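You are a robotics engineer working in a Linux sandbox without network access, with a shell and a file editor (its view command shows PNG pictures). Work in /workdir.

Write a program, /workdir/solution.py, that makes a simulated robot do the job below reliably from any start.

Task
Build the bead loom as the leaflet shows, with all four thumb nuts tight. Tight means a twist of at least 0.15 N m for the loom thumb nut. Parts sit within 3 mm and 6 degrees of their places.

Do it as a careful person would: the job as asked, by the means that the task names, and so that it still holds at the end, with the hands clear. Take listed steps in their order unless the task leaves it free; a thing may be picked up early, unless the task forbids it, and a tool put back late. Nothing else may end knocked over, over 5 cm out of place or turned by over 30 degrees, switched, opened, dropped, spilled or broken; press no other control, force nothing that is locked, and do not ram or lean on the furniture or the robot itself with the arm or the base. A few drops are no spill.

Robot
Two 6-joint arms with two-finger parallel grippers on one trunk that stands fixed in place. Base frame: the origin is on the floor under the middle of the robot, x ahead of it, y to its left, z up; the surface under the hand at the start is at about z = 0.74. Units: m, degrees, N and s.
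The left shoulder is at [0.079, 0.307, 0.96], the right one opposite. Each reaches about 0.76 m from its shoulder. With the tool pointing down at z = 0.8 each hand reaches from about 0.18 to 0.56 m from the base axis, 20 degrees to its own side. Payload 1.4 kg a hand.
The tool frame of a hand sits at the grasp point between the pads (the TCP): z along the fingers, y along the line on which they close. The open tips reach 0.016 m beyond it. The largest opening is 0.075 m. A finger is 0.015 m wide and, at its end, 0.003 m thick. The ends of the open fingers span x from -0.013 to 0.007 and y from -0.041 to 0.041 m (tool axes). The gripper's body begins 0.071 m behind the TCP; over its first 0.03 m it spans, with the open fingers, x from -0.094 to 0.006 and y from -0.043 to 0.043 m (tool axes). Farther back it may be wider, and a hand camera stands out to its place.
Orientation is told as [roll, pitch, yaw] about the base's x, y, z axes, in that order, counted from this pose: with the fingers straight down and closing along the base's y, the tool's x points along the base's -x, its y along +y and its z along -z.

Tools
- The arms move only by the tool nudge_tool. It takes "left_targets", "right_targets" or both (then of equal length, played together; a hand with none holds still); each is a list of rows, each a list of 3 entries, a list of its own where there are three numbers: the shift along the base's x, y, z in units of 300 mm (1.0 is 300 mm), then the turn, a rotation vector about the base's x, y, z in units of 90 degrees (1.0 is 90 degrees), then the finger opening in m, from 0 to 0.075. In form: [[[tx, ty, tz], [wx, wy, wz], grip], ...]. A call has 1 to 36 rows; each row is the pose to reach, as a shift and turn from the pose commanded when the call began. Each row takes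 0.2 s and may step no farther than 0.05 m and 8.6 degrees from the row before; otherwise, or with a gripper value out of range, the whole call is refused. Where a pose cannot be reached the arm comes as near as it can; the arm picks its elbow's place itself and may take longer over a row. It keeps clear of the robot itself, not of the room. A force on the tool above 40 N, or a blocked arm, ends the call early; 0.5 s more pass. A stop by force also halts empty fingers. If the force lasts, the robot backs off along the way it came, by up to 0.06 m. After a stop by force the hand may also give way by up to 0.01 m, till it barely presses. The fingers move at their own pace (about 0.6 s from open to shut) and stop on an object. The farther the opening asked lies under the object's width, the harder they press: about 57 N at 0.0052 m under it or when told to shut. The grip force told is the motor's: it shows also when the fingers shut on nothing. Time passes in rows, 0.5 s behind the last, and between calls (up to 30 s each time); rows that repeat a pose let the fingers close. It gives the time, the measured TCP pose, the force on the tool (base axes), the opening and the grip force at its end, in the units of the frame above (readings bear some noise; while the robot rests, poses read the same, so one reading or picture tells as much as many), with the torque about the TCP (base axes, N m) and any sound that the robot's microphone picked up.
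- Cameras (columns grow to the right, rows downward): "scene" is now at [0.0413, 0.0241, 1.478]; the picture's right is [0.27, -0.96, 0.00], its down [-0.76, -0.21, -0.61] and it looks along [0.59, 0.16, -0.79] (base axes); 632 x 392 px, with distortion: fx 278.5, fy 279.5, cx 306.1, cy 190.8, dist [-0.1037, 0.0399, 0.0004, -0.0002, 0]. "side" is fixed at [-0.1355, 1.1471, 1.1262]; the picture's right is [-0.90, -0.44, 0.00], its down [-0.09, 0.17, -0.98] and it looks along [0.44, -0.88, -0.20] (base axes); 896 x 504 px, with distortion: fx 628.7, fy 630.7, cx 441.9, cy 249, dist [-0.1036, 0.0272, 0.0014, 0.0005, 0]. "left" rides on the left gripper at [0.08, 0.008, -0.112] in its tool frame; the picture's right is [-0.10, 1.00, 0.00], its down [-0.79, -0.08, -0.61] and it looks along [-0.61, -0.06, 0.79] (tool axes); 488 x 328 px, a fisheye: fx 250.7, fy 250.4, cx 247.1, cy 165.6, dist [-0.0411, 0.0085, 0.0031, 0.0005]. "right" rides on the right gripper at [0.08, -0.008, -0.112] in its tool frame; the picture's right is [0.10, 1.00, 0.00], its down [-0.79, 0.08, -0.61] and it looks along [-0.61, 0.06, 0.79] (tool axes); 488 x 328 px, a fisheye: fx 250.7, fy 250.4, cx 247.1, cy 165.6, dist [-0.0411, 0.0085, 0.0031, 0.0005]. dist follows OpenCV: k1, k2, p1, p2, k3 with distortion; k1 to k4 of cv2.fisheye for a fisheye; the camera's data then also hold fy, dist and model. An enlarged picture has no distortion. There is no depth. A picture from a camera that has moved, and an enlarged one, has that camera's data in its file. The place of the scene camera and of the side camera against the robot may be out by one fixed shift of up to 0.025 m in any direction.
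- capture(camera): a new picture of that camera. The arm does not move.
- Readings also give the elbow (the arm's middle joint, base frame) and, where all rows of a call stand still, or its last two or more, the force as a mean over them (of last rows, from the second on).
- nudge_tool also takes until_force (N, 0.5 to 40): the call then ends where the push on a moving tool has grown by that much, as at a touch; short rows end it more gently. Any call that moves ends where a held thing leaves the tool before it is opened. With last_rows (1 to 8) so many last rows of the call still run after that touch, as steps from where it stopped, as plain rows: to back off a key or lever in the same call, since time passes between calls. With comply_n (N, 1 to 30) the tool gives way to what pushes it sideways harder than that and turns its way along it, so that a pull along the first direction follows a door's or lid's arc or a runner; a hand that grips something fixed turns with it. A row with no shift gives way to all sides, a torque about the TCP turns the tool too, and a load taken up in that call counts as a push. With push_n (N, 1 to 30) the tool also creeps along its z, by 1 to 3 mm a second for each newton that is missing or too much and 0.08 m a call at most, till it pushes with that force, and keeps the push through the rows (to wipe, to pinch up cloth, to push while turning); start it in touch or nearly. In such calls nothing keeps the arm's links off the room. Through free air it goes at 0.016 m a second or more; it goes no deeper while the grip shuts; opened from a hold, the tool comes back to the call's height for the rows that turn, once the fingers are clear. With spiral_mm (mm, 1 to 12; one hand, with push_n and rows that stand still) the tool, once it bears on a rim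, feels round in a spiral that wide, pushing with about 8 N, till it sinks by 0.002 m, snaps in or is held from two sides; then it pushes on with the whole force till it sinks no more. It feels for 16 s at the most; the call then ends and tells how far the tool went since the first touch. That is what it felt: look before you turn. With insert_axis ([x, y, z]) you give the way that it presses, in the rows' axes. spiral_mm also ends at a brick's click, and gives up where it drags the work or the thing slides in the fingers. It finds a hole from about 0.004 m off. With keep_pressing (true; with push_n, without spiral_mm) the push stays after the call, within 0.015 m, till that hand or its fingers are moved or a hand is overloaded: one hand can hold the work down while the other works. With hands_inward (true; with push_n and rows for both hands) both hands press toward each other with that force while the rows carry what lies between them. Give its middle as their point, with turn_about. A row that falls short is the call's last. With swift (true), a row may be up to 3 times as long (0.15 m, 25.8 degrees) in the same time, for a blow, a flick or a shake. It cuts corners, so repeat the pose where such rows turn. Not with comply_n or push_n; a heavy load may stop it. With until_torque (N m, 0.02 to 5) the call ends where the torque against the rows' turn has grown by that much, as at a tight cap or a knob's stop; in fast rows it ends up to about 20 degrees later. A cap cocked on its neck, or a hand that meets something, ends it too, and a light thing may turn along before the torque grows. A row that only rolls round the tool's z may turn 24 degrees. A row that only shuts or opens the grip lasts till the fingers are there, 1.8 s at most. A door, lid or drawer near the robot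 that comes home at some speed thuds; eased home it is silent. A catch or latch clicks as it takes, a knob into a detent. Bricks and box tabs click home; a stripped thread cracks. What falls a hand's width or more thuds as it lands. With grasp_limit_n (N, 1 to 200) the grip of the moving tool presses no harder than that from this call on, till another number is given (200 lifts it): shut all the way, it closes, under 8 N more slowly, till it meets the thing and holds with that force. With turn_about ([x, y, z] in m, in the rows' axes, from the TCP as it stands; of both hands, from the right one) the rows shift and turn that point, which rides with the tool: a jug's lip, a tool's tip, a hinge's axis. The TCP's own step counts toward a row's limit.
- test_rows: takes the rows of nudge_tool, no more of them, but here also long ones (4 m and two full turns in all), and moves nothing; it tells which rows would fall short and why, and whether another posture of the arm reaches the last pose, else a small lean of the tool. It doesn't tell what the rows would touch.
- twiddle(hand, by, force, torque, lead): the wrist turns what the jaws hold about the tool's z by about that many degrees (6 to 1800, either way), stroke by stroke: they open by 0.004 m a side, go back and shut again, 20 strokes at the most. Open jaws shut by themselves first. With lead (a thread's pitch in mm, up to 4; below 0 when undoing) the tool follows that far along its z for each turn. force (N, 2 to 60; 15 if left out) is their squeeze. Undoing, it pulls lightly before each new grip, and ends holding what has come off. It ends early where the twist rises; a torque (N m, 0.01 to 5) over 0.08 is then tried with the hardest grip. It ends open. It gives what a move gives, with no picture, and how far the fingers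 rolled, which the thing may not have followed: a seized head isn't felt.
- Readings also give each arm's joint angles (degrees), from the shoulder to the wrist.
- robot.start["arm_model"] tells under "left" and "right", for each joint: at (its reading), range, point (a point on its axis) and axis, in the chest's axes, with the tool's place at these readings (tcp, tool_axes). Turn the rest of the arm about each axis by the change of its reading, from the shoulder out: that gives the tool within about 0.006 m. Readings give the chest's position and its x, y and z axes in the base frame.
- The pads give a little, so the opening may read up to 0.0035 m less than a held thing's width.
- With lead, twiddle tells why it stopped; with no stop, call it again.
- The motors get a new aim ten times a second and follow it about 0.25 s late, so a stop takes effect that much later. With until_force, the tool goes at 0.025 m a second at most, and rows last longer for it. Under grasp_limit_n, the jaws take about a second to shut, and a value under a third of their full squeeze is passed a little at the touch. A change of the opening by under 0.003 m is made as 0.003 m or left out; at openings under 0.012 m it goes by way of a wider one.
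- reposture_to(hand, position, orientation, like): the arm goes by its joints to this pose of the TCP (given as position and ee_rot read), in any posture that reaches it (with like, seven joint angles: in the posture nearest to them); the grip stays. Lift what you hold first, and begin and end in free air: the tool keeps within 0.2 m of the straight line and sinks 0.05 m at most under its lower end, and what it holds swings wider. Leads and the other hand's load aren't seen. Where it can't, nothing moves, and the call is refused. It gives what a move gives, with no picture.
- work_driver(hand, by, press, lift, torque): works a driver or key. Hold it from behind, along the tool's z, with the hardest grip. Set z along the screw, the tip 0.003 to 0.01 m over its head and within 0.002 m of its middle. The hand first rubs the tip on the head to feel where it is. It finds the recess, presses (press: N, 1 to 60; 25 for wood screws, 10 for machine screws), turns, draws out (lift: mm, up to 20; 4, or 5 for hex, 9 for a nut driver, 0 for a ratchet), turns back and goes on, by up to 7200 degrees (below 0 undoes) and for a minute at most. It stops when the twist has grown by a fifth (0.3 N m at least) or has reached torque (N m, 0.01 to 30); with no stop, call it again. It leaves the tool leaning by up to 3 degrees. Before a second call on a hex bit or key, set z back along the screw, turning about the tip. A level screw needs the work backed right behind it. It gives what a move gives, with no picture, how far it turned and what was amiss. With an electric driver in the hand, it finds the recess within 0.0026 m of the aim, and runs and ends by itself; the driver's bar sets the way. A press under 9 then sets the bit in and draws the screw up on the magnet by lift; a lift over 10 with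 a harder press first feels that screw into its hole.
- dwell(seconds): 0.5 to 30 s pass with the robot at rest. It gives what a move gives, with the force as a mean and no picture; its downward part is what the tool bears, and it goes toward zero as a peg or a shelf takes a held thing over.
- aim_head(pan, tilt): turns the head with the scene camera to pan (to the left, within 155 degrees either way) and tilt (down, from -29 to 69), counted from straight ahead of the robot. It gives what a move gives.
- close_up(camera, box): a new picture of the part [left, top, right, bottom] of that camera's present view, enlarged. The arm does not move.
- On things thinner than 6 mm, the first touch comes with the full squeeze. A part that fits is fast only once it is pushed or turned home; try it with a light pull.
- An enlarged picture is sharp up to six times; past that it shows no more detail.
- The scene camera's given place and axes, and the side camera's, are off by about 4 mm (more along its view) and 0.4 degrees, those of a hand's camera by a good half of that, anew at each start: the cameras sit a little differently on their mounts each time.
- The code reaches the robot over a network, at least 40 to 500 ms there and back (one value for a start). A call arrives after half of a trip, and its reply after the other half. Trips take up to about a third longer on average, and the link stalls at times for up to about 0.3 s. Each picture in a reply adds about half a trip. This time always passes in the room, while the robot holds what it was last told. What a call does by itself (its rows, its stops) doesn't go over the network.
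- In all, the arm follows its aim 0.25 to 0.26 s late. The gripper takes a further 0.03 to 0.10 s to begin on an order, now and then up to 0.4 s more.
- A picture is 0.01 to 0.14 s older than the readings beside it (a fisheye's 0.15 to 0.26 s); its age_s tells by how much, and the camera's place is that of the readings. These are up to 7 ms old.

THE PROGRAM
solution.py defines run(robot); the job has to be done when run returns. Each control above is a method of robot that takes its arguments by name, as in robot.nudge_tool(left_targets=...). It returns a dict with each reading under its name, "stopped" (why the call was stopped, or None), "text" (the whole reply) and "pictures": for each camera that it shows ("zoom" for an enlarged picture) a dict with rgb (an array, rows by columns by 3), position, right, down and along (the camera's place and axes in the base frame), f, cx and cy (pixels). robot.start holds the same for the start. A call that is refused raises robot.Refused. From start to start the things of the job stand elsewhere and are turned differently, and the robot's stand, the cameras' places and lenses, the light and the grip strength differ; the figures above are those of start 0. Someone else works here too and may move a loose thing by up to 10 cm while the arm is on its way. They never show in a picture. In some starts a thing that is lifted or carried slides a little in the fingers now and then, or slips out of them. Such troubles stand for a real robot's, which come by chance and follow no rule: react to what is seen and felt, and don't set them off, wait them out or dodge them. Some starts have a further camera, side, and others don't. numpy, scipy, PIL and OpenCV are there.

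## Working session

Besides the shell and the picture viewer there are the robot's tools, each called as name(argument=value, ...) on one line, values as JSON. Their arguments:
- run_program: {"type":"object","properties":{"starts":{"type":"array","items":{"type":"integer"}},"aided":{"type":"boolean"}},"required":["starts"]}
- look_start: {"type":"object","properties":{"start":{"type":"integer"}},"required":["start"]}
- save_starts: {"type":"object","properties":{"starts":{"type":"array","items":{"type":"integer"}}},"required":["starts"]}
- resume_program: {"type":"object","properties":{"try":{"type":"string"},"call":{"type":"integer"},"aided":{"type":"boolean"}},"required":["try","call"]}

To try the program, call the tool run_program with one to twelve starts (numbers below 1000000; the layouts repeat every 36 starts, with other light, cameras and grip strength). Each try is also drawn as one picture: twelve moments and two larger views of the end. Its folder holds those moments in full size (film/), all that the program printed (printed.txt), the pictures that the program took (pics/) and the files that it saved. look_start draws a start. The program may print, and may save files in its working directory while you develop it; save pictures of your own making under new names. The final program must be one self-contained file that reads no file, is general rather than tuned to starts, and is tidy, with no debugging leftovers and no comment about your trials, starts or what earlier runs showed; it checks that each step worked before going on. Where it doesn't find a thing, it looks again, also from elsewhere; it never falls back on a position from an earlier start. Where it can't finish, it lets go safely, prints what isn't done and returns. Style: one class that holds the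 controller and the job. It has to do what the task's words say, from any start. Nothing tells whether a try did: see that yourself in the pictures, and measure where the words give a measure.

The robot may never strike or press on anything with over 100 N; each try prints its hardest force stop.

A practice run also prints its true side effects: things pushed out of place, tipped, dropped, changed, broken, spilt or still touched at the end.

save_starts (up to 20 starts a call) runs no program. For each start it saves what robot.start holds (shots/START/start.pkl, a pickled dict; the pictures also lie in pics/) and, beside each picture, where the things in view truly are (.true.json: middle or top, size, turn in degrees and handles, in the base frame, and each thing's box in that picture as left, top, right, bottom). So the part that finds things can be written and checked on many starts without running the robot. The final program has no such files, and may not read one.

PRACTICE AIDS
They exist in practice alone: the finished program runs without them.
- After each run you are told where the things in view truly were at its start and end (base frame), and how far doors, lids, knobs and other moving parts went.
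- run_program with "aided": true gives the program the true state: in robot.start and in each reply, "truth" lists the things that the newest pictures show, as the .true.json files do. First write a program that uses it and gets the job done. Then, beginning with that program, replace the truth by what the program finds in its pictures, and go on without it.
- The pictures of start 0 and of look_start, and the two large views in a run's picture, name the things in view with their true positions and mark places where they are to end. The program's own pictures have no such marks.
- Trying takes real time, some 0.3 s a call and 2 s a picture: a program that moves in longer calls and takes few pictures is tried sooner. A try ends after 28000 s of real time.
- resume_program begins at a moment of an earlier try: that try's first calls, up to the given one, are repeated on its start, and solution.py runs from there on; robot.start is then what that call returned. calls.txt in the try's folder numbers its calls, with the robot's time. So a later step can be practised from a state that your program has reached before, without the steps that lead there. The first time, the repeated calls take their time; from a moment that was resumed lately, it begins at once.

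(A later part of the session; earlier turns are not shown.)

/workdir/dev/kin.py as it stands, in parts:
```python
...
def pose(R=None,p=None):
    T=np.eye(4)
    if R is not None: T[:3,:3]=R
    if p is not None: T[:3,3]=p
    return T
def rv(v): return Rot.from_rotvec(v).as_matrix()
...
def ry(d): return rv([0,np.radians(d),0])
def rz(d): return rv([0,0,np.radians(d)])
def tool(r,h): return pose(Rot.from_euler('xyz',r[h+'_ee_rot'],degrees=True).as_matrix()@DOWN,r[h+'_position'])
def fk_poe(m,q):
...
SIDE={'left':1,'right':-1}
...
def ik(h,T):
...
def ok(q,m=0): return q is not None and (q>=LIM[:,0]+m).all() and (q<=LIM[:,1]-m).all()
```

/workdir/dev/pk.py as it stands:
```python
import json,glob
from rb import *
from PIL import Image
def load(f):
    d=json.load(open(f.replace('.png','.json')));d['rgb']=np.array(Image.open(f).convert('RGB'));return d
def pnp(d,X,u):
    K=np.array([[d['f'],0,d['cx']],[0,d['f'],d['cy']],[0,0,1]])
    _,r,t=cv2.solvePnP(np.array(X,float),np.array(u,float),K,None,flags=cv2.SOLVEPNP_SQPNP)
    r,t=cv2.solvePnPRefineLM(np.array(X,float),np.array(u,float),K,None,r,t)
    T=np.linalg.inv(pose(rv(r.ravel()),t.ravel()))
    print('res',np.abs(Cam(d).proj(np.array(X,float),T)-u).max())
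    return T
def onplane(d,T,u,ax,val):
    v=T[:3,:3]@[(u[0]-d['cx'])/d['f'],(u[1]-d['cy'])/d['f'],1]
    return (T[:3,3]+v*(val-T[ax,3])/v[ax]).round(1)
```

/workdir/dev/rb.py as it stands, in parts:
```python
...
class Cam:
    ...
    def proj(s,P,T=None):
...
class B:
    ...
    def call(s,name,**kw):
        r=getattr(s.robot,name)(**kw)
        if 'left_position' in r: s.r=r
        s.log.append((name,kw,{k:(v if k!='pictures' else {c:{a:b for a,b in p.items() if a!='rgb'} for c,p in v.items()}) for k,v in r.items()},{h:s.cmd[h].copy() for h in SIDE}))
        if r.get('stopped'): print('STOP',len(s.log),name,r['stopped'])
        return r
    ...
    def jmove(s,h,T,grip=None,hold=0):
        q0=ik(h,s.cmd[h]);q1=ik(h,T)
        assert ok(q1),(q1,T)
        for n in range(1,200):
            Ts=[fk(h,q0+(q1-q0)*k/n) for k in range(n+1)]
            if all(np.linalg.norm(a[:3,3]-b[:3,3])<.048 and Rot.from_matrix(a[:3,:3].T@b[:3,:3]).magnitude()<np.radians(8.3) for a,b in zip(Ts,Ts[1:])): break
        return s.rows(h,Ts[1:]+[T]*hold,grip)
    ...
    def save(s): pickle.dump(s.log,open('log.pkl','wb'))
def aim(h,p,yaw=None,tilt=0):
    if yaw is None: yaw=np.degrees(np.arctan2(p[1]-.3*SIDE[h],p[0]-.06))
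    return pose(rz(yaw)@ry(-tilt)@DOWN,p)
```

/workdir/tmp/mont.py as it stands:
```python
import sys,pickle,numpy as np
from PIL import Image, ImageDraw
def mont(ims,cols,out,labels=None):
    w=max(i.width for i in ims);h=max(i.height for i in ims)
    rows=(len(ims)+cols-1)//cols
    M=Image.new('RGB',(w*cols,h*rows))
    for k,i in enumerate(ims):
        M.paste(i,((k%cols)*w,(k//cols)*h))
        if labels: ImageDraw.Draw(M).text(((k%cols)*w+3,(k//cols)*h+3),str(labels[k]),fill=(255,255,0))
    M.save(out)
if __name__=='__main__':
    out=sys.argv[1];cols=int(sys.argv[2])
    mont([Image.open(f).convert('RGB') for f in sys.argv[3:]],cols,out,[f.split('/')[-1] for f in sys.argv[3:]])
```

```bash
cd /workdir; cat > dev/vis.py <<'EOF'
from types import SimpleNamespace as Record
import cv2
import numpy as np
from scipy.spatial import ConvexHull
from scipy.spatial.transform import Rotation
from kin import pose,rv,rx,ry,rz
MM=1e-3
inv=np.linalg.inv
def unit(v): return v/(np.linalg.norm(v,axis=-1,keepdims=True)+1e-12)
def apply(T,P): return np.asarray(P)@T[:3,:3].T+T[:3,3]
def turn_of(R): return Rotation.from_matrix(R[:3,:3]).as_rotvec()

# A shape: edge samples (point, tangent, two face normals, smooth flag) and convex solids.
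def shape(edges=(),solids=()):
    return Record(edges=np.vstack([np.zeros((0,13)),*edges]),solids=list(solids))
def join(*shapes):
    return shape([s.edges for s in shapes],[v for s in shapes for v in s.solids])
def placed(s,T):
    e=s.edges;R=T[:3,:3].T
    return shape([np.c_[apply(T,e[:,:3]),e[:,3:6]@R,e[:,6:9]@R,e[:,9:12]@R,e[:,12]]],
                 [Record(points=apply(T,v.points),planes=v.planes@inv(T)) for v in s.solids])
def solid(points):
    points=np.array(points,float)*MM
    planes=np.unique(ConvexHull(points).equations.round(7),axis=0)
    return Record(points=points,planes=planes)
def box(xs,ys,zs): return solid([(x,y,z) for x in xs for y in ys for z in zs])
def line(a,b,n1,n2,step,smooth=0):
    a,b=np.array(a,float),np.array(b,float)
    n=max(1,int(np.linalg.norm(b-a)/step+.37))
    P=a+np.outer((np.arange(n)+.5)/n,b-a)
    return np.c_[P*MM,np.tile(np.r_[unit(b-a),n1,n2,smooth],(n,1))]
def slab(outline,half,step):
    pts=np.array(outline,float);edges=[]
    d=unit(np.roll(pts,-1,0)-pts);normals=np.c_[d[:,1],np.zeros(len(d)),-d[:,0]]
    for i,(x,z) in enumerate(pts):
        x2,z2=pts[(i+1)%len(pts)]
        edges+=[line((x,s*half,z),(x2,s*half,z2),normals[i],(0,s,0),step) for s in (-1,1)]
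        edges.append(line((x,-half,z),(x,half,z),normals[i],normals[i-1],step))
    return shape(edges)
def lathe(profile,step,at=(0,0,0),rims=None,walls=True):
    pts=np.array(profile,float);d=unit(np.diff(pts,axis=0));nr=np.c_[d[:,1],-d[:,0]];edges=[];solids=[]
    def out(a,n): return np.stack([n[0]*np.cos(a),n[0]*np.sin(a),n[1]+0*a],-1)
    for i in (range(1,len(pts)-1) if rims is None else rims):
        n=max(12,int(2*np.pi*pts[i,0]/step+.37));a=np.arange(n)*2*np.pi/n
        edges.append(np.c_[(out(a,pts[i])+at)*MM,out(a+np.pi/2,(1,0)),out(a,nr[i-1]),out(a,nr[i]),np.zeros(n)])
    for i in range(len(pts)-1):
        if walls and nr[i,0]>.5:
            if pts[i+1,1]-pts[i,1]>2:
                h=np.pi/36
                edges+=[line(out(a,pts[i])+at,out(a,pts[i+1])+at,out(a-h,nr[i]),out(a+h,nr[i]),step,1) for a in np.arange(36)*2*h]
            a=np.arange(12)*np.pi/6
            solids.append(solid(np.vstack([out(a,pts[i]),out(a,pts[i+1])])+at))
    return shape(edges,solids)
def hole(x,y,z,r,chamfer,step):
    return lathe([(r+9,0),(r+chamfer,0),(r,-chamfer),(r,-9)],step,(x,y,z),walls=False)

def make_view(d,T=None):
    if T is None:
        u,_,vt=np.linalg.svd(np.array([d['right'],d['down'],d['along']]).T);T=pose(u@vt,d['position'])
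    log=np.log(d['rgb'].astype(np.float32)+20)
    mix=np.array([[.3,.5,.2],[1.2,-1.2,0],[.5,.5,-1]],np.float32)
    return Record(rgb=d['rgb'],tone=cv2.GaussianBlur(log@mix.T,(0,0),.8),f=d['f'],c=np.array([d['cx'],d['cy']]),T=T)
def project(view,P):
    c=(P-view.T[:3,3])@view.T[:3,:3]
    return c[...,:2]/np.maximum(c[...,2:],1e-3)*view.f+view.c
def hidden(P,eye,solids,margin):
    out=np.zeros(len(P),bool);ray=eye-P;L=np.linalg.norm(ray,axis=1)+1e-12
    for s in solids:
        a=P@s.planes[:,:3].T+s.planes[:,3]-margin;b=ray@s.planes[:,:3].T
        t=-a/np.where(np.abs(b)<1e-12,1e-12,b)
        near=np.where(b<0,t,-np.inf).max(1);far=np.where(b>=0,t,np.inf).min(1)
        out|=np.maximum(near,0)<np.minimum(far,1)
    return out
def seen(view,s,T,others=()):
    e=s.edges;eye=apply(inv(T),view.T[:3,3]);ray=unit(eye-e[:,:3])
    f1=(ray*e[:,6:9]).sum(1);f2=(ray*e[:,9:12]).sum(1)
    keep=np.where(e[:,12]>0,f1*f2<0,np.maximum(f1,f2)>.05)&(np.abs((ray*e[:,3:6]).sum(1))<.97)
    u=project(view,apply(T,e[:,:3]));H,W=view.rgb.shape[:2]
    keep&=(u>3).all(1)&(u[:,0]<W-4)&(u[:,1]<H-4)
    idx=np.flatnonzero(keep)
    idx=idx[~hidden(e[idx,:3],eye,s.solids,-.25*MM)]
    return idx[~hidden(apply(T,e[idx,:3]),view.T[:3,3],others,.5*MM)]
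def image_edges(view,e,T):
    P=apply(T,e[:,:3]);u=project(view,P)
    t=unit(project(view,P+e[:,3:6]@T[:3,:3].T*1e-4)-u)
    return P,u,t,np.c_[-t[:,1],t[:,0]]
def profiles(view,u,t,n,reach):
    k=np.arange(-reach-1,reach+2)
    g=(u[:,None,None]+k[None,:,None,None]*n[:,None,None]+np.arange(-2,3,2)[None,None,:,None]*t[:,None,None]).astype(np.float32)
    v=cv2.remap(view.tone,g.reshape(len(u),-1,2),None,cv2.INTER_LINEAR,borderMode=cv2.BORDER_REPLICATE).reshape(len(u),len(k),3,3)
    across=np.linalg.norm((v[:,2:]-v[:,:-2]).mean(2),axis=-1)/2
    along=np.linalg.norm(v[:,1:-1,2]-v[:,1:-1,0],axis=-1)/4
    return np.maximum(across-along,0)
def match(view,u,t,n,sigma):
    reach=int(2.5*sigma+2);g=profiles(view,u,t,n,reach);k=np.arange(1-reach,reach)
    a,b,c=g[:,:-2],g[:,1:-1],g[:,2:]
    s=np.where((b>=a)&(b>c),b*b/(b*b+.02**2),0)
    best=(s*np.sqrt(b)*np.exp(-.5*(k/sigma)**2)).argmax(1);i=np.arange(len(u))
    a,b,c=a[i,best],b[i,best],c[i,best]
    return k[best]+np.clip(.5*(a-c)/np.minimum(a-2*b+c,-1e-9),-.5,.5),s[i,best]
def jacobian(view,P,n,centre):
    c=(P-view.T[:3,3])@view.T[:3,:3]
    g=np.c_[n,-(n*c[:,:2]).sum(1)/c[:,2]]*view.f/c[:,2:]@view.T[:3,:3].T
    return np.c_[g,np.cross(P-centre,g)]
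def moved(T,d): return pose(rv(d[3:])@T[:3,:3],T[:3,3]+d[:3])
def fit(views,s,T0,spread,others=(),start=6.,T=None):
    T=T0 if T is None else T;prior=np.diag(1/np.array(spread,float)**2)
    for it,sigma in enumerate(np.r_[np.geomspace(start,1.,8),1.,1.]):
        if it%3==0: idx=[seen(v,s,T,others) for v in views]
        J,r,w=[np.zeros((0,6))],[[]],[[]]
        for v,i in zip(views,idx):
            if len(i):
                P,u,t,n=image_edges(v,s.edges[i],T);off,q=match(v,u,t,n,sigma)
                J.append(jacobian(v,P,n,T[:3,3]));r.append(off);w.append(q)
        J,r,w=np.vstack(J),np.concatenate(r),np.concatenate(w)
        e0=np.r_[T0[:3,3]-T[:3,3],turn_of(T0@inv(T))];d=np.zeros(6)
        for _ in range(4):
            W=w/(1+((r-J@d)/sigma)**2)**2/(2*sigma)**2
            H=J.T@(J*W[:,None])+prior
            d=np.linalg.solve(H,J.T@(W*r)+prior@e0)
        T=moved(T,d)
    good=w*np.exp(-.5*((r-J@d)/1.5)**2)
    return Record(T=T,score=good.sum()/(len(good)+5),count=len(good),H=H)
def edge_maps(view,scale):
    im=cv2.GaussianBlur(cv2.resize(view.tone,None,fx=1/scale,fy=1/scale,interpolation=cv2.INTER_AREA),(0,0),.5)
    gx,gy=cv2.Sobel(im,-1,1,0)/8,cv2.Sobel(im,-1,0,1)/8;maps=[]
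    for a in np.arange(12)*np.pi/12:
        c,s=np.float32(np.cos(a)),np.float32(np.sin(a))
        g=np.maximum(np.linalg.norm(gx*c+gy*s,axis=-1)-2*np.linalg.norm(gy*c-gx*s,axis=-1),0)
        g=g*g/(g*g+.03**2)
        maps.append(g-.7*cv2.blur(g,(9,9)))
    return np.array(maps)
def slide(view,s,poses,reach,others=(),scale=3):
    """Best sideways shift in the picture for each pose."""
    r=int(reach/scale)+1;maps=np.pad(edge_maps(view,scale),((0,0),(r+1,r+1),(r+1,r+1)));out=[]
    win=np.lib.stride_tricks.sliding_window_view(maps,(2*r+1,2*r+1),(1,2))
    for T in poses:
        i=seen(view,s,T,others);i=i[::len(i)//300+1]
        if not len(i): out.append((0,T));continue
        P,u,t,n=image_edges(view,s.edges[i],T)
        b=np.rint(np.arctan2(n[:,1],n[:,0])*12/np.pi).astype(int)%12;u=np.rint((u+.5)/scale+.5).astype(int)
        total=cv2.GaussianBlur(win[b,u[:,1],u[:,0]].sum(0),(0,0),.7)/(len(i)+10)
        y,x=np.unravel_index(total.argmax(),total.shape)
        depth=(P.mean(0)-view.T[:3,3])@view.T[:3,2]
        out.append((total.max(),pose(T[:3,:3],T[:3,3]+view.T[:3,:2]@[x-r,y-r]*scale*depth/view.f)))
    return sorted(out,key=lambda o:-o[0])
EOF
cat > dev/models.py <<'EOF'
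from vis import *
PAR=dict(base=dict(L=150,W=92,t=14,sx=94,y1=73,y2=-13,px=-40,py=-61,ph=44,pr=3,rx=36,ry=-61,ro=27,ri=23,rh=19,top=76,c=1.,sr=2.5),
 rail=dict(L=140,w=9,h=36,a=118,b=106,ah=19,c=58.5,d=45.5,ch=21,hx=94,hr=2.9,hc=.7,px=130,pr=2.4,ph=45,pc=1),
 block=dict(L=27,w=9,h=12,x1=18,x2=-18,r1=2.9,r2=2.9,c=.7),
 nut=dict(h=14,rt=8.6,ro=9.8,c=.8,hr=2.1,hc=.6,cr=6,ch=4),
 roller=dict(R=12,L=29,c=1,r=5,k0=53,k1=65.5,kr=14.5,kc=2),
 comb=dict(L=54,w=6,h=34,t=33,th=8,sl=30,sr=3.5),
 dish=dict(R=22,h=20,ri=19.5,f=3),spool=dict(R=15,h=32,t=2.5,r=11,hr=3.6,hc=.7))
def base(L,W,t,sx,y1,y2,px,py,ph,pr,rx,ry,ro,ri,rh,top,c,sr):
    studs=[lathe([(0,t),(sr,t),(sr,top-14),(sr,top-c),(sr-c,top),(0,top)],1.5,(x,y,0),rims=(4,)) for x in (-sx,sx) for y in (y1,y2)]
    return join(slab([(-L,0),(L,0),(L,t),(-L,t)],W,4),shape(solids=[box((-L,L),(-W,W),(0,t))]),*studs,
        lathe([(0,t),(pr,t),(pr,ph-c),(pr-c,ph),(0,ph)],1.5,(px,py,0),rims=(3,)),
        lathe([(ro+5,t),(ro,t),(ro,rh),(ri,rh),(ri,t),(0,t)],2,(rx,ry,0),rims=(2,3),walls=False))
def rail(L,w,h,a,b,ah,c,d,ch,hx,hr,hc,px,pr,ph,pc):
    half=[(L,0),(L,h),(a,h),(a,ah),(b,ah),(b,h),(c,h),(c,ch),(d,ch),(d,h)]
    blocks=[((-L,L),(0,ah)),((-d,d),(0,h)),((-b,b),(0,ch))]+[((s*p,s*q),(0,h)) for s in (-1,1) for p,q in ((L,a),(b,c))]
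    return join(slab(half+[(-x,z) for x,z in half[::-1]],w,3),shape(solids=[box(x,(-w,w),z) for x,z in blocks]),
        *[hole(s*hx,0,h,hr,hc,1) for s in (-1,1)],*[lathe([(0,h),(pr,h),(pr,ph-pc),(pr-pc,ph),(0,ph)],1.5,(s*px,0,0),rims=(3,)) for s in (-1,1)])
def block(L,w,h,x1,x2,r1,r2,c):
    return join(slab([(-L,0),(L,0),(L,h),(-L,h)],w,1.5),shape(solids=[box((-L,L),(-w,w),(0,h))]),hole(x1,0,h,r1,c,1),hole(x2,0,h,r2,c,1))
def nut(h,rt,ro,c,hr,hc,cr,ch):
    return join(lathe([(0,0),(cr,0),(cr,ch),(ro,ch),(ro,h-c),(rt,h),(0,h)],1),hole(0,0,h,hr,hc,.7))
def roller(R,L,c,r,k0,k1,kr,kc):
    half=[(R,L-c),(R-c,L),(r,L),(r,k0),(kr-kc,k0),(kr,k0+kc),(kr,k1-kc),(kr-kc,k1),(0,k1)]
    return placed(lathe([(x,-z) for x,z in half[::-1]]+half,2),pose(ry(90)))
def comb(L,w,h,t,th,sl,sr):
    return join(slab([(-t,0),(t,0),(t,th),(L,th),(L,h),(-L,h),(-L,th),(-t,th)],w,2),shape(solids=[box((-L,L),(-w,w),(th,h)),box((-t,t),(-w,w),(0,h))]),
        placed(lathe([(0,-sl),(sr,-sl),(sr,sl),(0,sl)],3),pose(ry(90),(0,0,(h+sr-.3)*MM))))
def dish(R,h,ri,f):
    return lathe([(0,0),(R,0),(R,h),(ri,h),(ri,f),(0,f)],2)
def spool(R,h,t,r,hr,hc):
    return join(lathe([(0,0),(R,0),(R,t),(r,t),(r,h-t),(R,h-t),(R,h),(0,h)],1.5),hole(0,0,h,hr,hc,1))
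def build(n,p=None): return globals()[n](**(p or PAR[n]))
def draw(view,items,others=(),k=1):
    im=cv2.resize(view.rgb,None,fx=k,fy=k,interpolation=cv2.INTER_CUBIC)
    for s,T in items:
        i=seen(view,s,T,others)
        for u in project(view,apply(T,s.edges[i,:3])): cv2.circle(im,tuple(np.rint(((u+.5)*k-.5)*8).astype(int)),5,(0,255,0),-1,cv2.LINE_AA,3)
    return im
def dims(name,obs,free,iters=8,start=4):
    """obs: list of [view,T]; refines PAR[name][free] and poses"""
    p=PAR[name]
    for sigma in np.geomspace(start,1,iters):
        s=build(name,p);ds=[]
        for k in free:
            e=build(name,{**p,k:p[k]+1e-3}).edges
            ds.append((e[:,:3]-s.edges[:,:3])/1e-3 if len(e)==len(s.edges) else 0*s.edges[:,:3])
        H=np.eye(len(free))/2.**2;g=np.zeros(len(free))
        for o in obs:
            v=o[0];o[1]=T=fit([v],s,o[1],[.01]*3+[.05]*3,start=sigma).T
            i=seen(v,s,T);P,u,t,n=image_edges(v,s.edges[i],T);r,w=match(v,u,t,n,sigma);J=jacobian(v,P,n,T[:3,3])
            K=np.stack([(J[:,:3]*(d[i]@T[:3,:3].T)).sum(1) for d in ds],1);W=w/(1+(r/sigma)**2)**2
            A=J.T@(J*W[:,None])+np.diag([1e4]*3+[400]*3);Bm=J.T@(K*W[:,None])
            H+=K.T@(K*W[:,None])-Bm.T@np.linalg.solve(A,Bm);g+=K.T@(W*r)-Bm.T@np.linalg.solve(A,J.T@(W*r))
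        for k,d in zip(free,np.linalg.solve(H,g)): p[k]=float(p[k]+d)
    print(name,' '.join(f'{k}={p[k]:.2f}({sd:.2f})' for k,sd in zip(free,np.sqrt(np.diag(inv(H))))))
EOF
cat > tmp/d1.py <<'EOF'
import sys;sys.path[:0]=['dev','tmp']
from pk import load
from models import *
from mont import *
from PIL import Image
np.set_printoptions(precision=2,suppress=True,linewidth=200)
R2,R4,R5=['runs/%s_start0/pics/%%03d_zoom.png'%k for k in ('002','004','005')]
def P(x,y,z,yaw=0): return pose(rz(yaw),(x,y,z))
jobs=dict(base=(P(.513,-.018,.75,-90),[R2%6,R4%1,R4%2],'t sx y1 y2 px py ph pr rx ry ro ri rh top sr'),
 rail=(P(.463,.194,.75),[R2%7,R4%1,R4%2,R4%3,R4%4,R5%54,R5%60,R5%66,R5%72],'w h a b ah c d ch hx hr hc px pr ph pc'),
 block=(P(.541,.413,.74,92),[R5%6,R5%12],'w h x1 x2 r1 r2 c'),
 nut=(P(.345,.352,.75),[R5%18,R4%4],'rt ro hr hc cr ch'),
 roller=(P(.528,.252,.764),[R4%1,R4%3,R5%42,R5%48,R2%7],'R L r k0 kr kc'),
 comb=(P(.301,.24,.74,92),[R4%1,R4%4,R5%24,R5%30,R2%7],'w h t th sl sr'),
 dish=(P(.288,.098,.74),[R5%36],'ri f'),spool=(P(.365,-.146,.75),[R5%79,R4%2],'t r hr hc'))
ims=[]
for name in sys.argv[1:]:
    T0,fs,free=jobs[name];s=build(name);obs=[]
    for f in fs:
        v=make_view(load(f));hand='005' in f
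        c=slide(v,s,[moved(T0,np.r_[v.T[:3,2]*dz,0,0,np.radians(a)]) for a in ((-6,-3,0,3,6) if hand else (0,)) for dz in ((-.008,0,.008) if hand else (0,))],110,scale=3)
        r=max((fit([v],s,T,[.01]*3+[.04]*3,start=8) for _,T in c[:3]),key=lambda r:r.score);obs.append([v,r.T])
    dims(name,obs,free.split());s=build(name)
    for f,(v,T) in zip(fs,obs):
        r=fit([v],s,T,[.01]*3+[.04]*3,start=2);print(f[5:8],f[-12:-9],round(r.score,2),(r.T[:3,3]-T0[:3,3])*1000,np.degrees(turn_of(r.T@inv(T0))))
        im=Image.fromarray(draw(v,[(s,r.T)]));im.thumbnail((500,400));ims.append(im)
mont(ims,4,'tmp/a.png')
EOF
time python3 tmp/d1.py base rail
```

```text
base t=12.12(0.08) sx=94.68(0.06) y1=73.96(0.15) y2=-10.30(0.10) px=-40.34(0.14) py=-58.41(0.14) ph=45.83(0.27) pr=2.91(0.05) rx=35.97(0.13) ry=-59.34(0.12) ro=26.59(0.08) ri=23.40(0.09) rh=17.95(0.13) top=72.52(0.16) sr=2.33(0.02)
002 006 0.9 [-17.43   2.41  -1.68] [-0.11  0.14  0.05]
004 001 0.8 [-8.26 -4.78 -3.17] [ 0.14 -0.1   0.16]
004 002 0.81 [-8.22 -4.87 -3.16] [ 0.13 -0.08  0.16]
rail w=8.93(0.02) h=35.91(0.07) a=117.67(0.06) b=106.57(0.06) ah=17.88(0.08) c=58.69(0.06) d=45.36(0.07) ch=19.90(0.08) hx=94.25(0.07) hr=2.51(1.41) hc=0.31(1.41) px=130.17(0.05) pr=2.37(0.04) ph=44.41(0.11) pc=0.00(0.07)
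002 007 0.86 [-16.75   3.68  -6.82] [ 0.09 -0.11 -0.03]
004 001 0.8 [-5.29 -6.89 -8.12] [-0.42 -0.19  0.53]
004 002 0.79 [-4.6  -8.   -8.57] [-0.37 -0.22  0.63]
004 003 0.76 [-6.14 -5.9  -7.72] [-0.31 -0.18  0.55]
004 004 0.8 [-6.23 -5.64 -7.58] [-0.46 -0.14  0.32]
005 054 0.8 [-10.28   3.34  -7.45] [-2.59  2.05  3.65]
005 060 0.85 [-6.47 -1.65 -1.67] [-3.01  1.77  3.97]
005 066 0.81 [-7.87 -1.72 -4.92] [-2.95  1.17  3.72]
005 072 0.81 [-4.2  -5.17  2.63] [-3.24  1.73  3.4 ]
real	0m16.530s
user	0m15.649s
sys	0m0.936s
```

View /workdir/tmp/a.png

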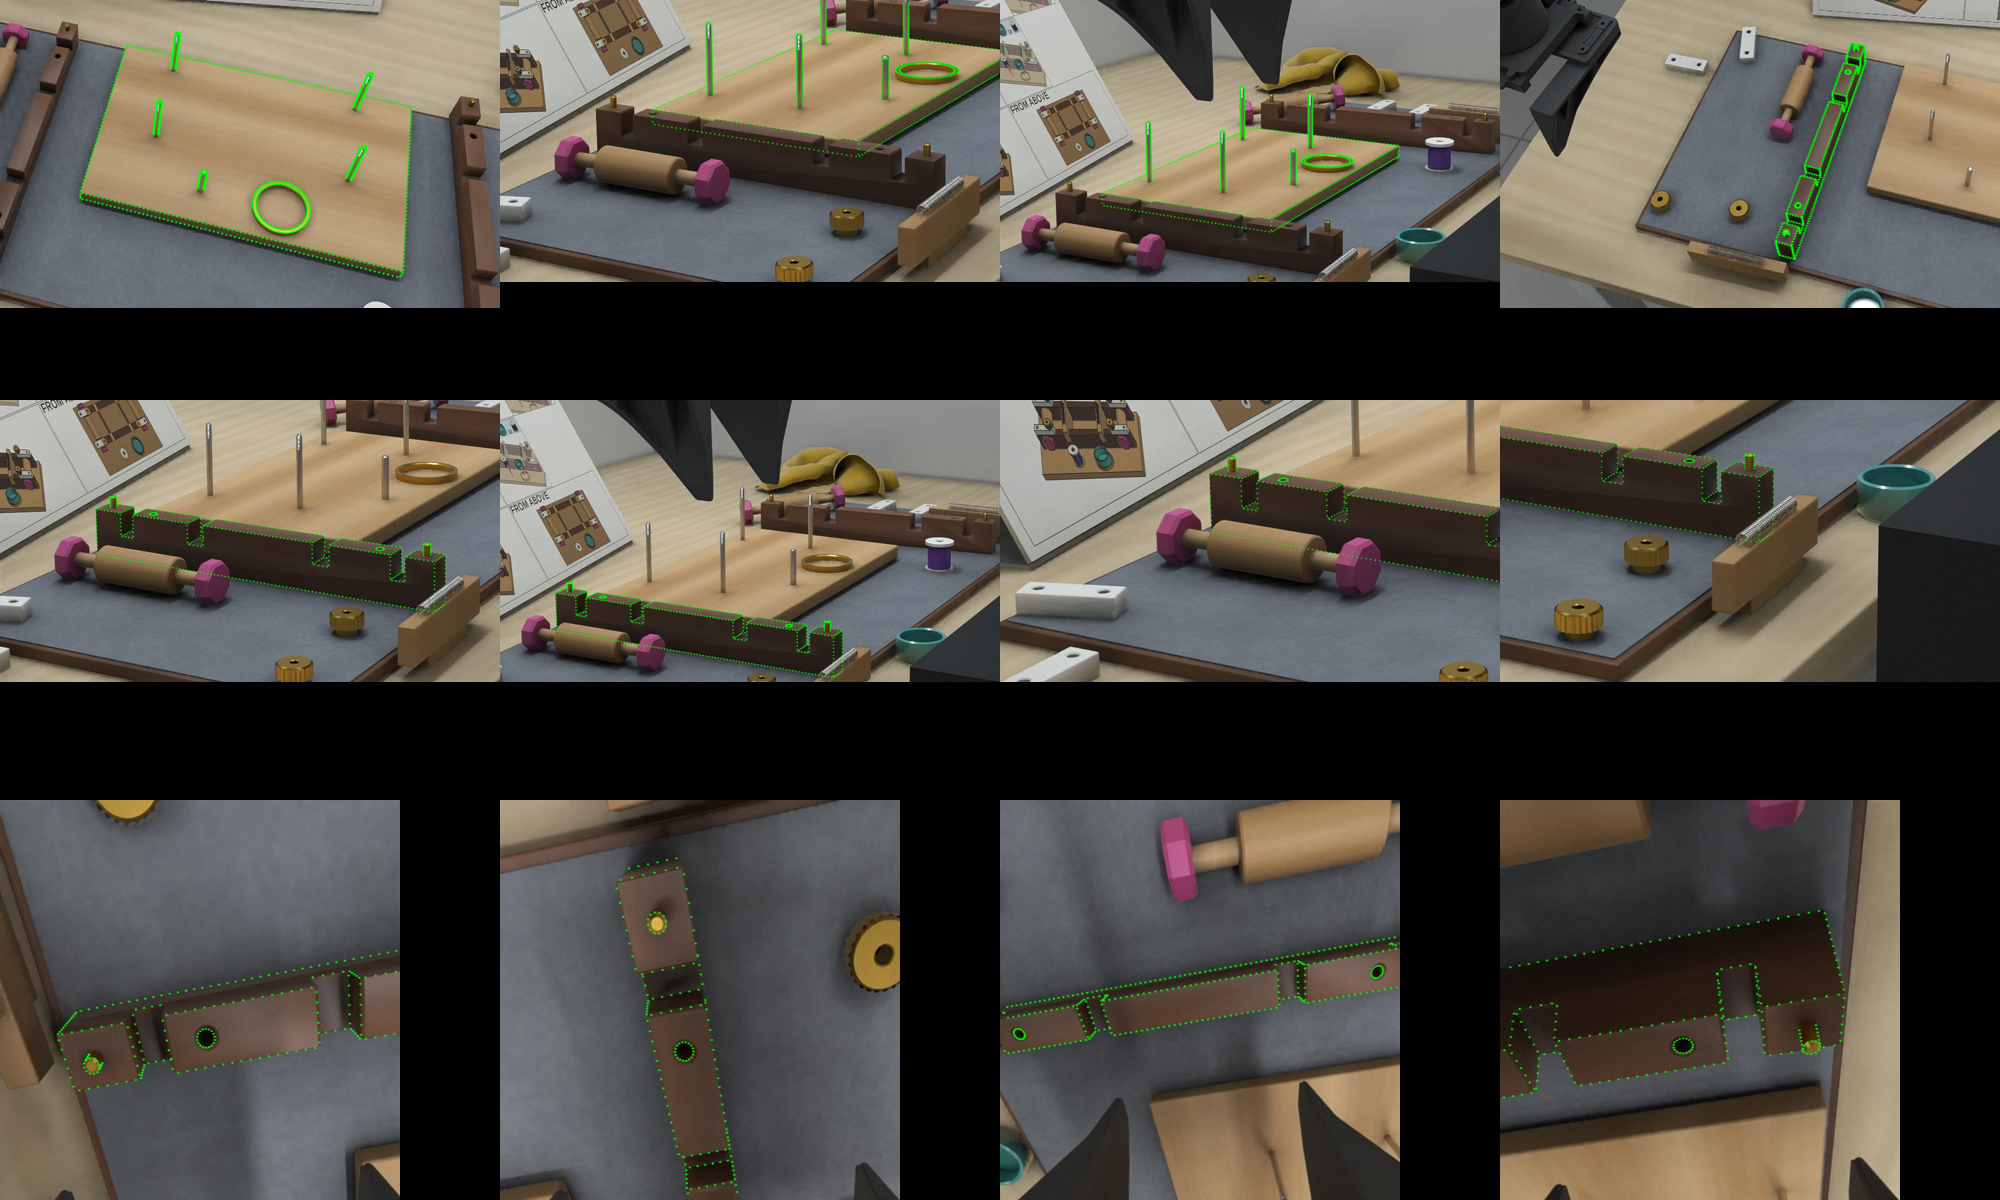

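```bash
cd /workdir; python3 - <<'EOF'
s=open('dev/vis.py').read()
s=s.replace("np.zeros((0,13))","np.zeros((0,14))").replace("e[:,9:12]@R,e[:,12]]]","e[:,9:12]@R,e[:,12:]]]")
s=s.replace("def line(a,b,n1,n2,step,smooth=0):","def line(a,b,n1,n2,step,smooth=0,bevel=0):").replace("n1,n2,smooth],","n1,n2,smooth,bevel*MM],")
s=s.replace("def slab(outline,half,step):","def slab(outline,half,step,bevel):").replace("normals[i],(0,s,0),step)","normals[i],(0,s,0),step,0,bevel)")
s=s.replace("normals[i],normals[i-1],step))","normals[i],normals[i-1],step,0,bevel*(d[i]@normals[i-1,::2]<0)))")
s=s.replace("out(a,nr[i]),np.zeros(n)]","out(a,nr[i]),np.zeros((n,2))]")
s=s.replace("s.solids,-.25*MM)","s.solids,-.9*MM)")
s=s.replace("""    P=apply(T,e[:,:3]);u=project(view,P)
""","""    ray=unit(apply(inv(T),view.T[:3,3])-e[:,:3]);both=e[:,6:9]+e[:,9:12];rim=unit(np.cross(e[:,3:6],ray))
    outline=np.minimum((ray*e[:,6:9]).sum(1),(ray*e[:,9:12]).sum(1))<0
    bulge=np.where(outline[:,None],rim*np.sign((rim*both).sum(1,keepdims=True)),unit(both))
    P=apply(T,e[:,:3]+e[:,13:]*(bulge-both));u=project(view,P)
""")
open('dev/vis.py','w').write(s)
s=open('dev/models.py').read()
s=s.replace("for u in project(view,apply(T,s.edges[i,:3])):","for u in image_edges(view,s.edges[i],T)[1]:")
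s=s.replace("top,c,sr):","top,c,sr,bv):").replace("W,4),shape","W,4,bv),shape").replace("t=14,sx=94,y1=73,y2=-13,px=-40,py=-61,ph=44,pr=3,rx=36,ry=-61,ro=27,ri=23,rh=19,top=76,c=1.,sr=2.5","t=16,sx=94,y1=74,y2=-10,px=-40,py=-59,ph=50,pr=3,rx=36,ry=-59,ro=26.5,ri=23.4,rh=22,top=76,c=1.,sr=2.5,bv=1.5")
s=s.replace("pr,ph,pc):","pr,ph,pc,bv):").replace("w,3),shape","w,3,bv),shape").replace("a=118,b=106,ah=19,c=58.5,d=45.5,ch=21,","a=117.6,b=106.4,ah=18,c=58.6,d=45.4,ch=20,bv=.6,")
s=s.replace("r1,r2,c):","r1,r2,c,bv):").replace("w,1.5),shape","w,1.5,bv),shape").replace("r2=2.9,c=.7","r2=2.9,c=.7,bv=.6")
s=s.replace("sl,sr):","sl,sr,bv):").replace("w,2),shape","w,2,bv),shape").replace("sr=3.5","sr=3.5,bv=.6")
s=s.replace("ds.append((e[:,:3]-s.edges[:,:3])/1e-3 if len(e)==len(s.edges) else 0*s.edges[:,:3])","ds.append(e if len(e)==len(s.edges) else s.edges)")
s=s.replace("(J[:,:3]*(d[i]@T[:3,:3].T)).sum(1)","(J[:,:3]*(image_edges(v,d[i],T)[0]-P)).sum(1)/1e-3")
open('dev/models.py','w').write(s)
s=open('tmp/d1.py').read()
s=s.replace("top sr'","sr bv'").replace("ph pc'","ph bv'").replace("r2 c'","r2 c bv'").replace("sl sr'","sl sr bv'")
s=s.replace("ims.append(im)","(ims.append(im) if hand_or(f,name) else 0)").replace("ims=[]","ims=[]\nhand_or=lambda f,n: n not in ('base','rail') and ('005' in f or '04_z' in f or '03_z' in f)")
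open('tmp/d1.py','w').write(s)
EOF
time python3 tmp/d1.py base rail block nut roller comb dish spool
```

```text
base t=16.18(0.25) sx=94.50(0.09) y1=73.65(0.18) y2=-10.31(0.10) px=-40.29(0.14) py=-58.28(0.16) ph=50.28(0.21) pr=2.91(0.05) rx=35.92(0.13) ry=-59.10(0.16) ro=26.42(0.08) ri=23.55(0.09) rh=21.99(0.15) sr=2.33(0.02) bv=1.26(0.54)
002 006 0.85 [-18.03   2.46  -4.46] [-0.12 -0.1   0.05]
004 001 0.77 [-10.08  -1.27  -5.85] [ 0.18 -0.11  0.2 ]
004 002 0.76 [-10.18  -1.15  -5.75] [ 0.17 -0.08  0.2 ]
rail w=8.86(0.04) h=35.83(0.09) a=117.70(0.09) b=106.55(0.06) ah=17.84(0.10) c=58.72(0.08) d=45.33(0.07) ch=19.84(0.10) hx=94.10(0.07) hr=2.65(0.03) hc=0.25(0.04) px=130.20(0.07) pr=2.39(0.03) ph=45.12(0.11) bv=-0.22(0.15)
002 007 0.86 [-16.57   3.73  -7.11] [ 0.03 -0.14 -0.04]
004 001 0.78 [-4.91 -7.52 -8.32] [-0.46 -0.21  0.57]
004 002 0.78 [-4.12 -8.79 -8.83] [-0.44 -0.26  0.69]
004 003 0.76 [-5.7  -6.58 -7.93] [-0.36 -0.17  0.55]
004 004 0.79 [-5.84 -6.28 -7.78] [-0.52 -0.16  0.37]
005 054 0.78 [-10.24   3.43  -7.21] [-2.52  1.91  3.69]
005 060 0.85 [-6.5  -1.67 -1.81] [-3.01  1.84  3.98]
005 066 0.82 [-7.82 -1.6  -4.51] [-2.92  1.12  3.73]
005 072 0.78 [-4.18 -5.31  2.45] [-3.23  1.64  3.44]
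block w=8.76(0.04) h=10.94(0.14) x1=18.07(0.05) x2=-18.31(0.05) r1=2.90(0.03) r2=2.90(0.03) c=0.01(0.03) bv=-0.85(0.16)
005 006 0.89 [ 0.01 -1.97 -2.7 ] [-3.42 -0.91  2.24]
005 012 0.88 [ 4.12 -1.57 -3.09] [-3.32 -1.43  2.39]
nut rt=10.04(0.09) ro=10.98(0.09) hr=2.62(0.04) hc=0.40(0.05) cr=6.60(0.13) ch=5.01(0.09)
005 018 0.65 [-4.15 -5.18  0.62] [-4.51  2.68  6.18]
004 004 0.79 [-11.56   3.51  -4.06] [0.61 0.1  0.16]
roller R=13.01(0.03) L=31.54(0.04) r=5.02(0.03) k0=53.39(0.05) kr=14.70(0.04) kc=2.00(2.00)
004 001 0.76 [-11.14   2.34  -4.2 ] [ 2.15  0.03 -0.14]
004 003 0.73 [-11.65   2.85  -3.99] [ 2.24  0.07 -0.2 ]
005 042 0.66 [-5.02 -4.75  0.06] [ 3.04 -0.09  3.37]
005 048 0.73 [-6.66  1.24 -3.45] [0.37 0.72 3.74]
002 007 0.8 [-14.04   5.08 -10.57] [ 0.42 -0.65 -0.23]
comb w=6.02(0.03) h=34.55(0.22) t=32.19(0.20) th=8.43(0.11) sl=29.80(0.10) sr=3.81(0.04) bv=0.45(0.17)
004 001 0.77 [ -1.01 -17.55 -13.18] [-0.39 -0.51 -0.36]
004 004 0.77 [ -0.6  -18.57 -13.56] [-0.43 -0.57 -0.42]
005 024 0.78 [-4.96 -8.86 -1.16] [-3.23  0.51  3.85]
005 030 0.79 [-10.16  -5.6   -4.54] [-5.24  1.81  3.68]
002 007 0.78 [-16.79   3.9   -7.33] [ 0.32 -0.83  0.15]
dish ri=18.90(0.04) f=3.00(2.00)
005 036 0.92 [-11.68  -6.85   1.53] [-3.27  1.93 -0.01]
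spool t=2.30(0.13) r=11.49(0.11) hr=3.45(1.41) hc=1.00(1.41)
005 079 0.79 [-2.1   2.86  3.9 ] [ 0.34 -1.01 -2.62]
004 002 0.53 [-17.75  22.62  30.07] [-3.08 -0.75  0.02]
real	0m26.742s
user	0m26.465s
sys	0m0.463s
```

View /workdir/tmp/a.png

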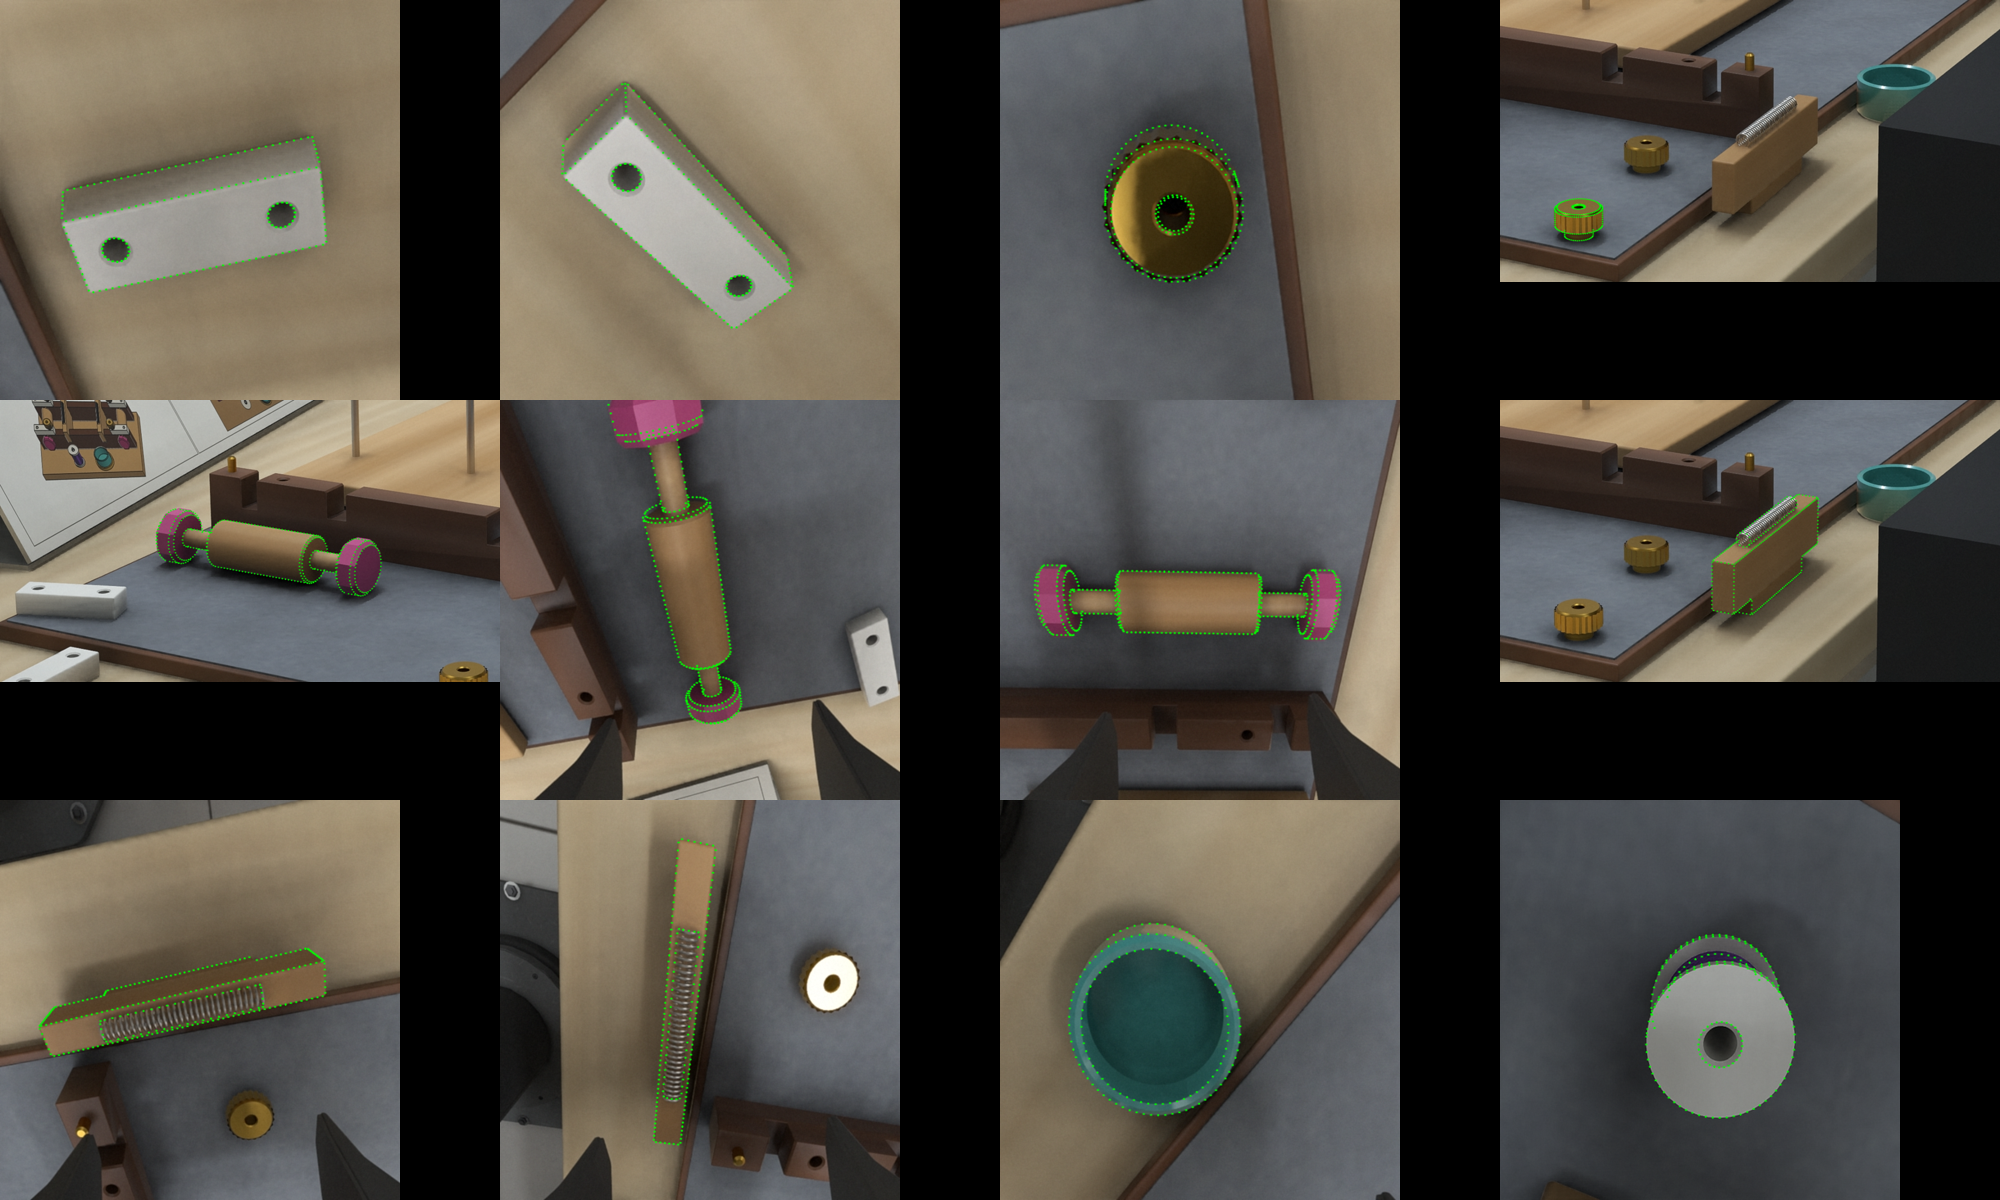

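```bash
cd /workdir
python3 - <<'EOF'
import sys;sys.path.insert(0,'dev')
from pk import *
import pickle
for s,us in ((12,[(546,356),(475,159),(130,262),(217,133)]),(10,[(539,238),(458,52),(88,246),(157,56)])):
    d=pickle.load(open(f'shots/{s}/start.pkl','rb'))['pictures']['scene'];c=Cam(d)
    for u in us:
        x=cv2.undistortPoints(np.array([[u]],float),np.array([[c.f,0,c.cx],[0,c.fy,c.cy],[0,0,1]]),np.array(c.dist))[0,0]
        v=c.T[:3,:3]@[*x,1];print(s,c.T[:3,3]+v*(.74-c.T[2,3])/v[2])
EOF
cat > solution.py <<'EOF'
import sys
sys.path.insert(0,'/workdir/dev')
from rb import *
def run(robot):
    b=B(robot);pics=[]
    truth={(t['name'],tuple(t['centre'])):t for t in robot.start['truth']} if isinstance(robot.start['truth'],list) else robot.start['truth']
    def shot(tag,name,**kw):
        r=b.call(name,**kw);p=list(r['pictures'].values())[0]
        pics.append((tag,p,{k:v for k,v in b.r.items() if k!='pictures'},r.get('truth')));return p
    b.jmove('left',aim('left',[.19,.50,1.0],45));b.jmove('right',aim('right',[.22,-.45,1.0],-30))
    b.call('aim_head',pan=3,tilt=56)
    c=Cam(shot('scene','capture',camera='scene'));b.cam['scene']=c
    for xs in ((.25,.53),(.49,.80)):
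        for ys in ((-.48,-.1),(-.14,.24),(.2,.58)):
            u=c.proj([[x,y,z] for x in xs for y in ys for z in (.74,.79)])
            shot('tile','close_up',camera='scene',box=[float(v) for v in np.clip(np.r_[u.min(0),u.max(0)],0,[632,392,632,392])])
    base=[t for t in pics[0][3] if t['name']=='loom base'][0]
    if KIN:
      rng=np.random.default_rng(1)
      for h in SIDE:
        home=b.cmd[h].copy()
        for g in (.075,.04,.018):
            b.line(h,home,grip=g,hold=4);shot('fing '+h,'close_up',camera=h,box=[160,90,334,250])
        n=0;Ts=[]
        while len(Ts)<16:
            p=np.array([rng.uniform(.33,.62),rng.uniform(-.08,.3)*SIDE[h],rng.uniform(.88,.97)])
            T=aim(h,p,rng.uniform(-130,130),0);T[:3,:3]=rv(np.radians(rng.uniform(-5,35))*np.array([(p[1]-.3*SIDE[h]),-(p[0]-.06),0])/np.hypot(p[1]-.3*SIDE[h],p[0]-.06))@T[:3,:3]
            if not ok(ik(h,T),5) or ik(h,T)[2]<30: continue
            u=b.cam[h].proj(np.array(base['centre'])-[0,0,.02],T@b.mount[h])[0]
            if 130<u[0]<360 and 10<u[1]<140: Ts.append(T)
        Ts.sort(key=lambda T:ik(h,T)[5])
        for T in Ts:
            b.jmove(h,T,grip=.075,hold=2);shot('kin '+h,'close_up',camera=h,box=[90,0,400,170])
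        b.jmove(h,home)
    pickle.dump(pics,open('pics.pkl','wb'));b.save()
KIN=True
EOF
```

```text
12 [ 0.3412 -0.536   0.74  ]
12 [ 1.1461 -0.5471  0.74  ]
12 [0.3927 0.6437 0.74  ]
12 [1.1226 0.6637 0.74  ]
10 [ 0.3248 -0.622   0.74  ]
10 [ 1.1172 -0.6392  0.74  ]
10 [0.3379 0.5498 0.74  ]
10 [1.1246 0.5508 0.74  ]
```

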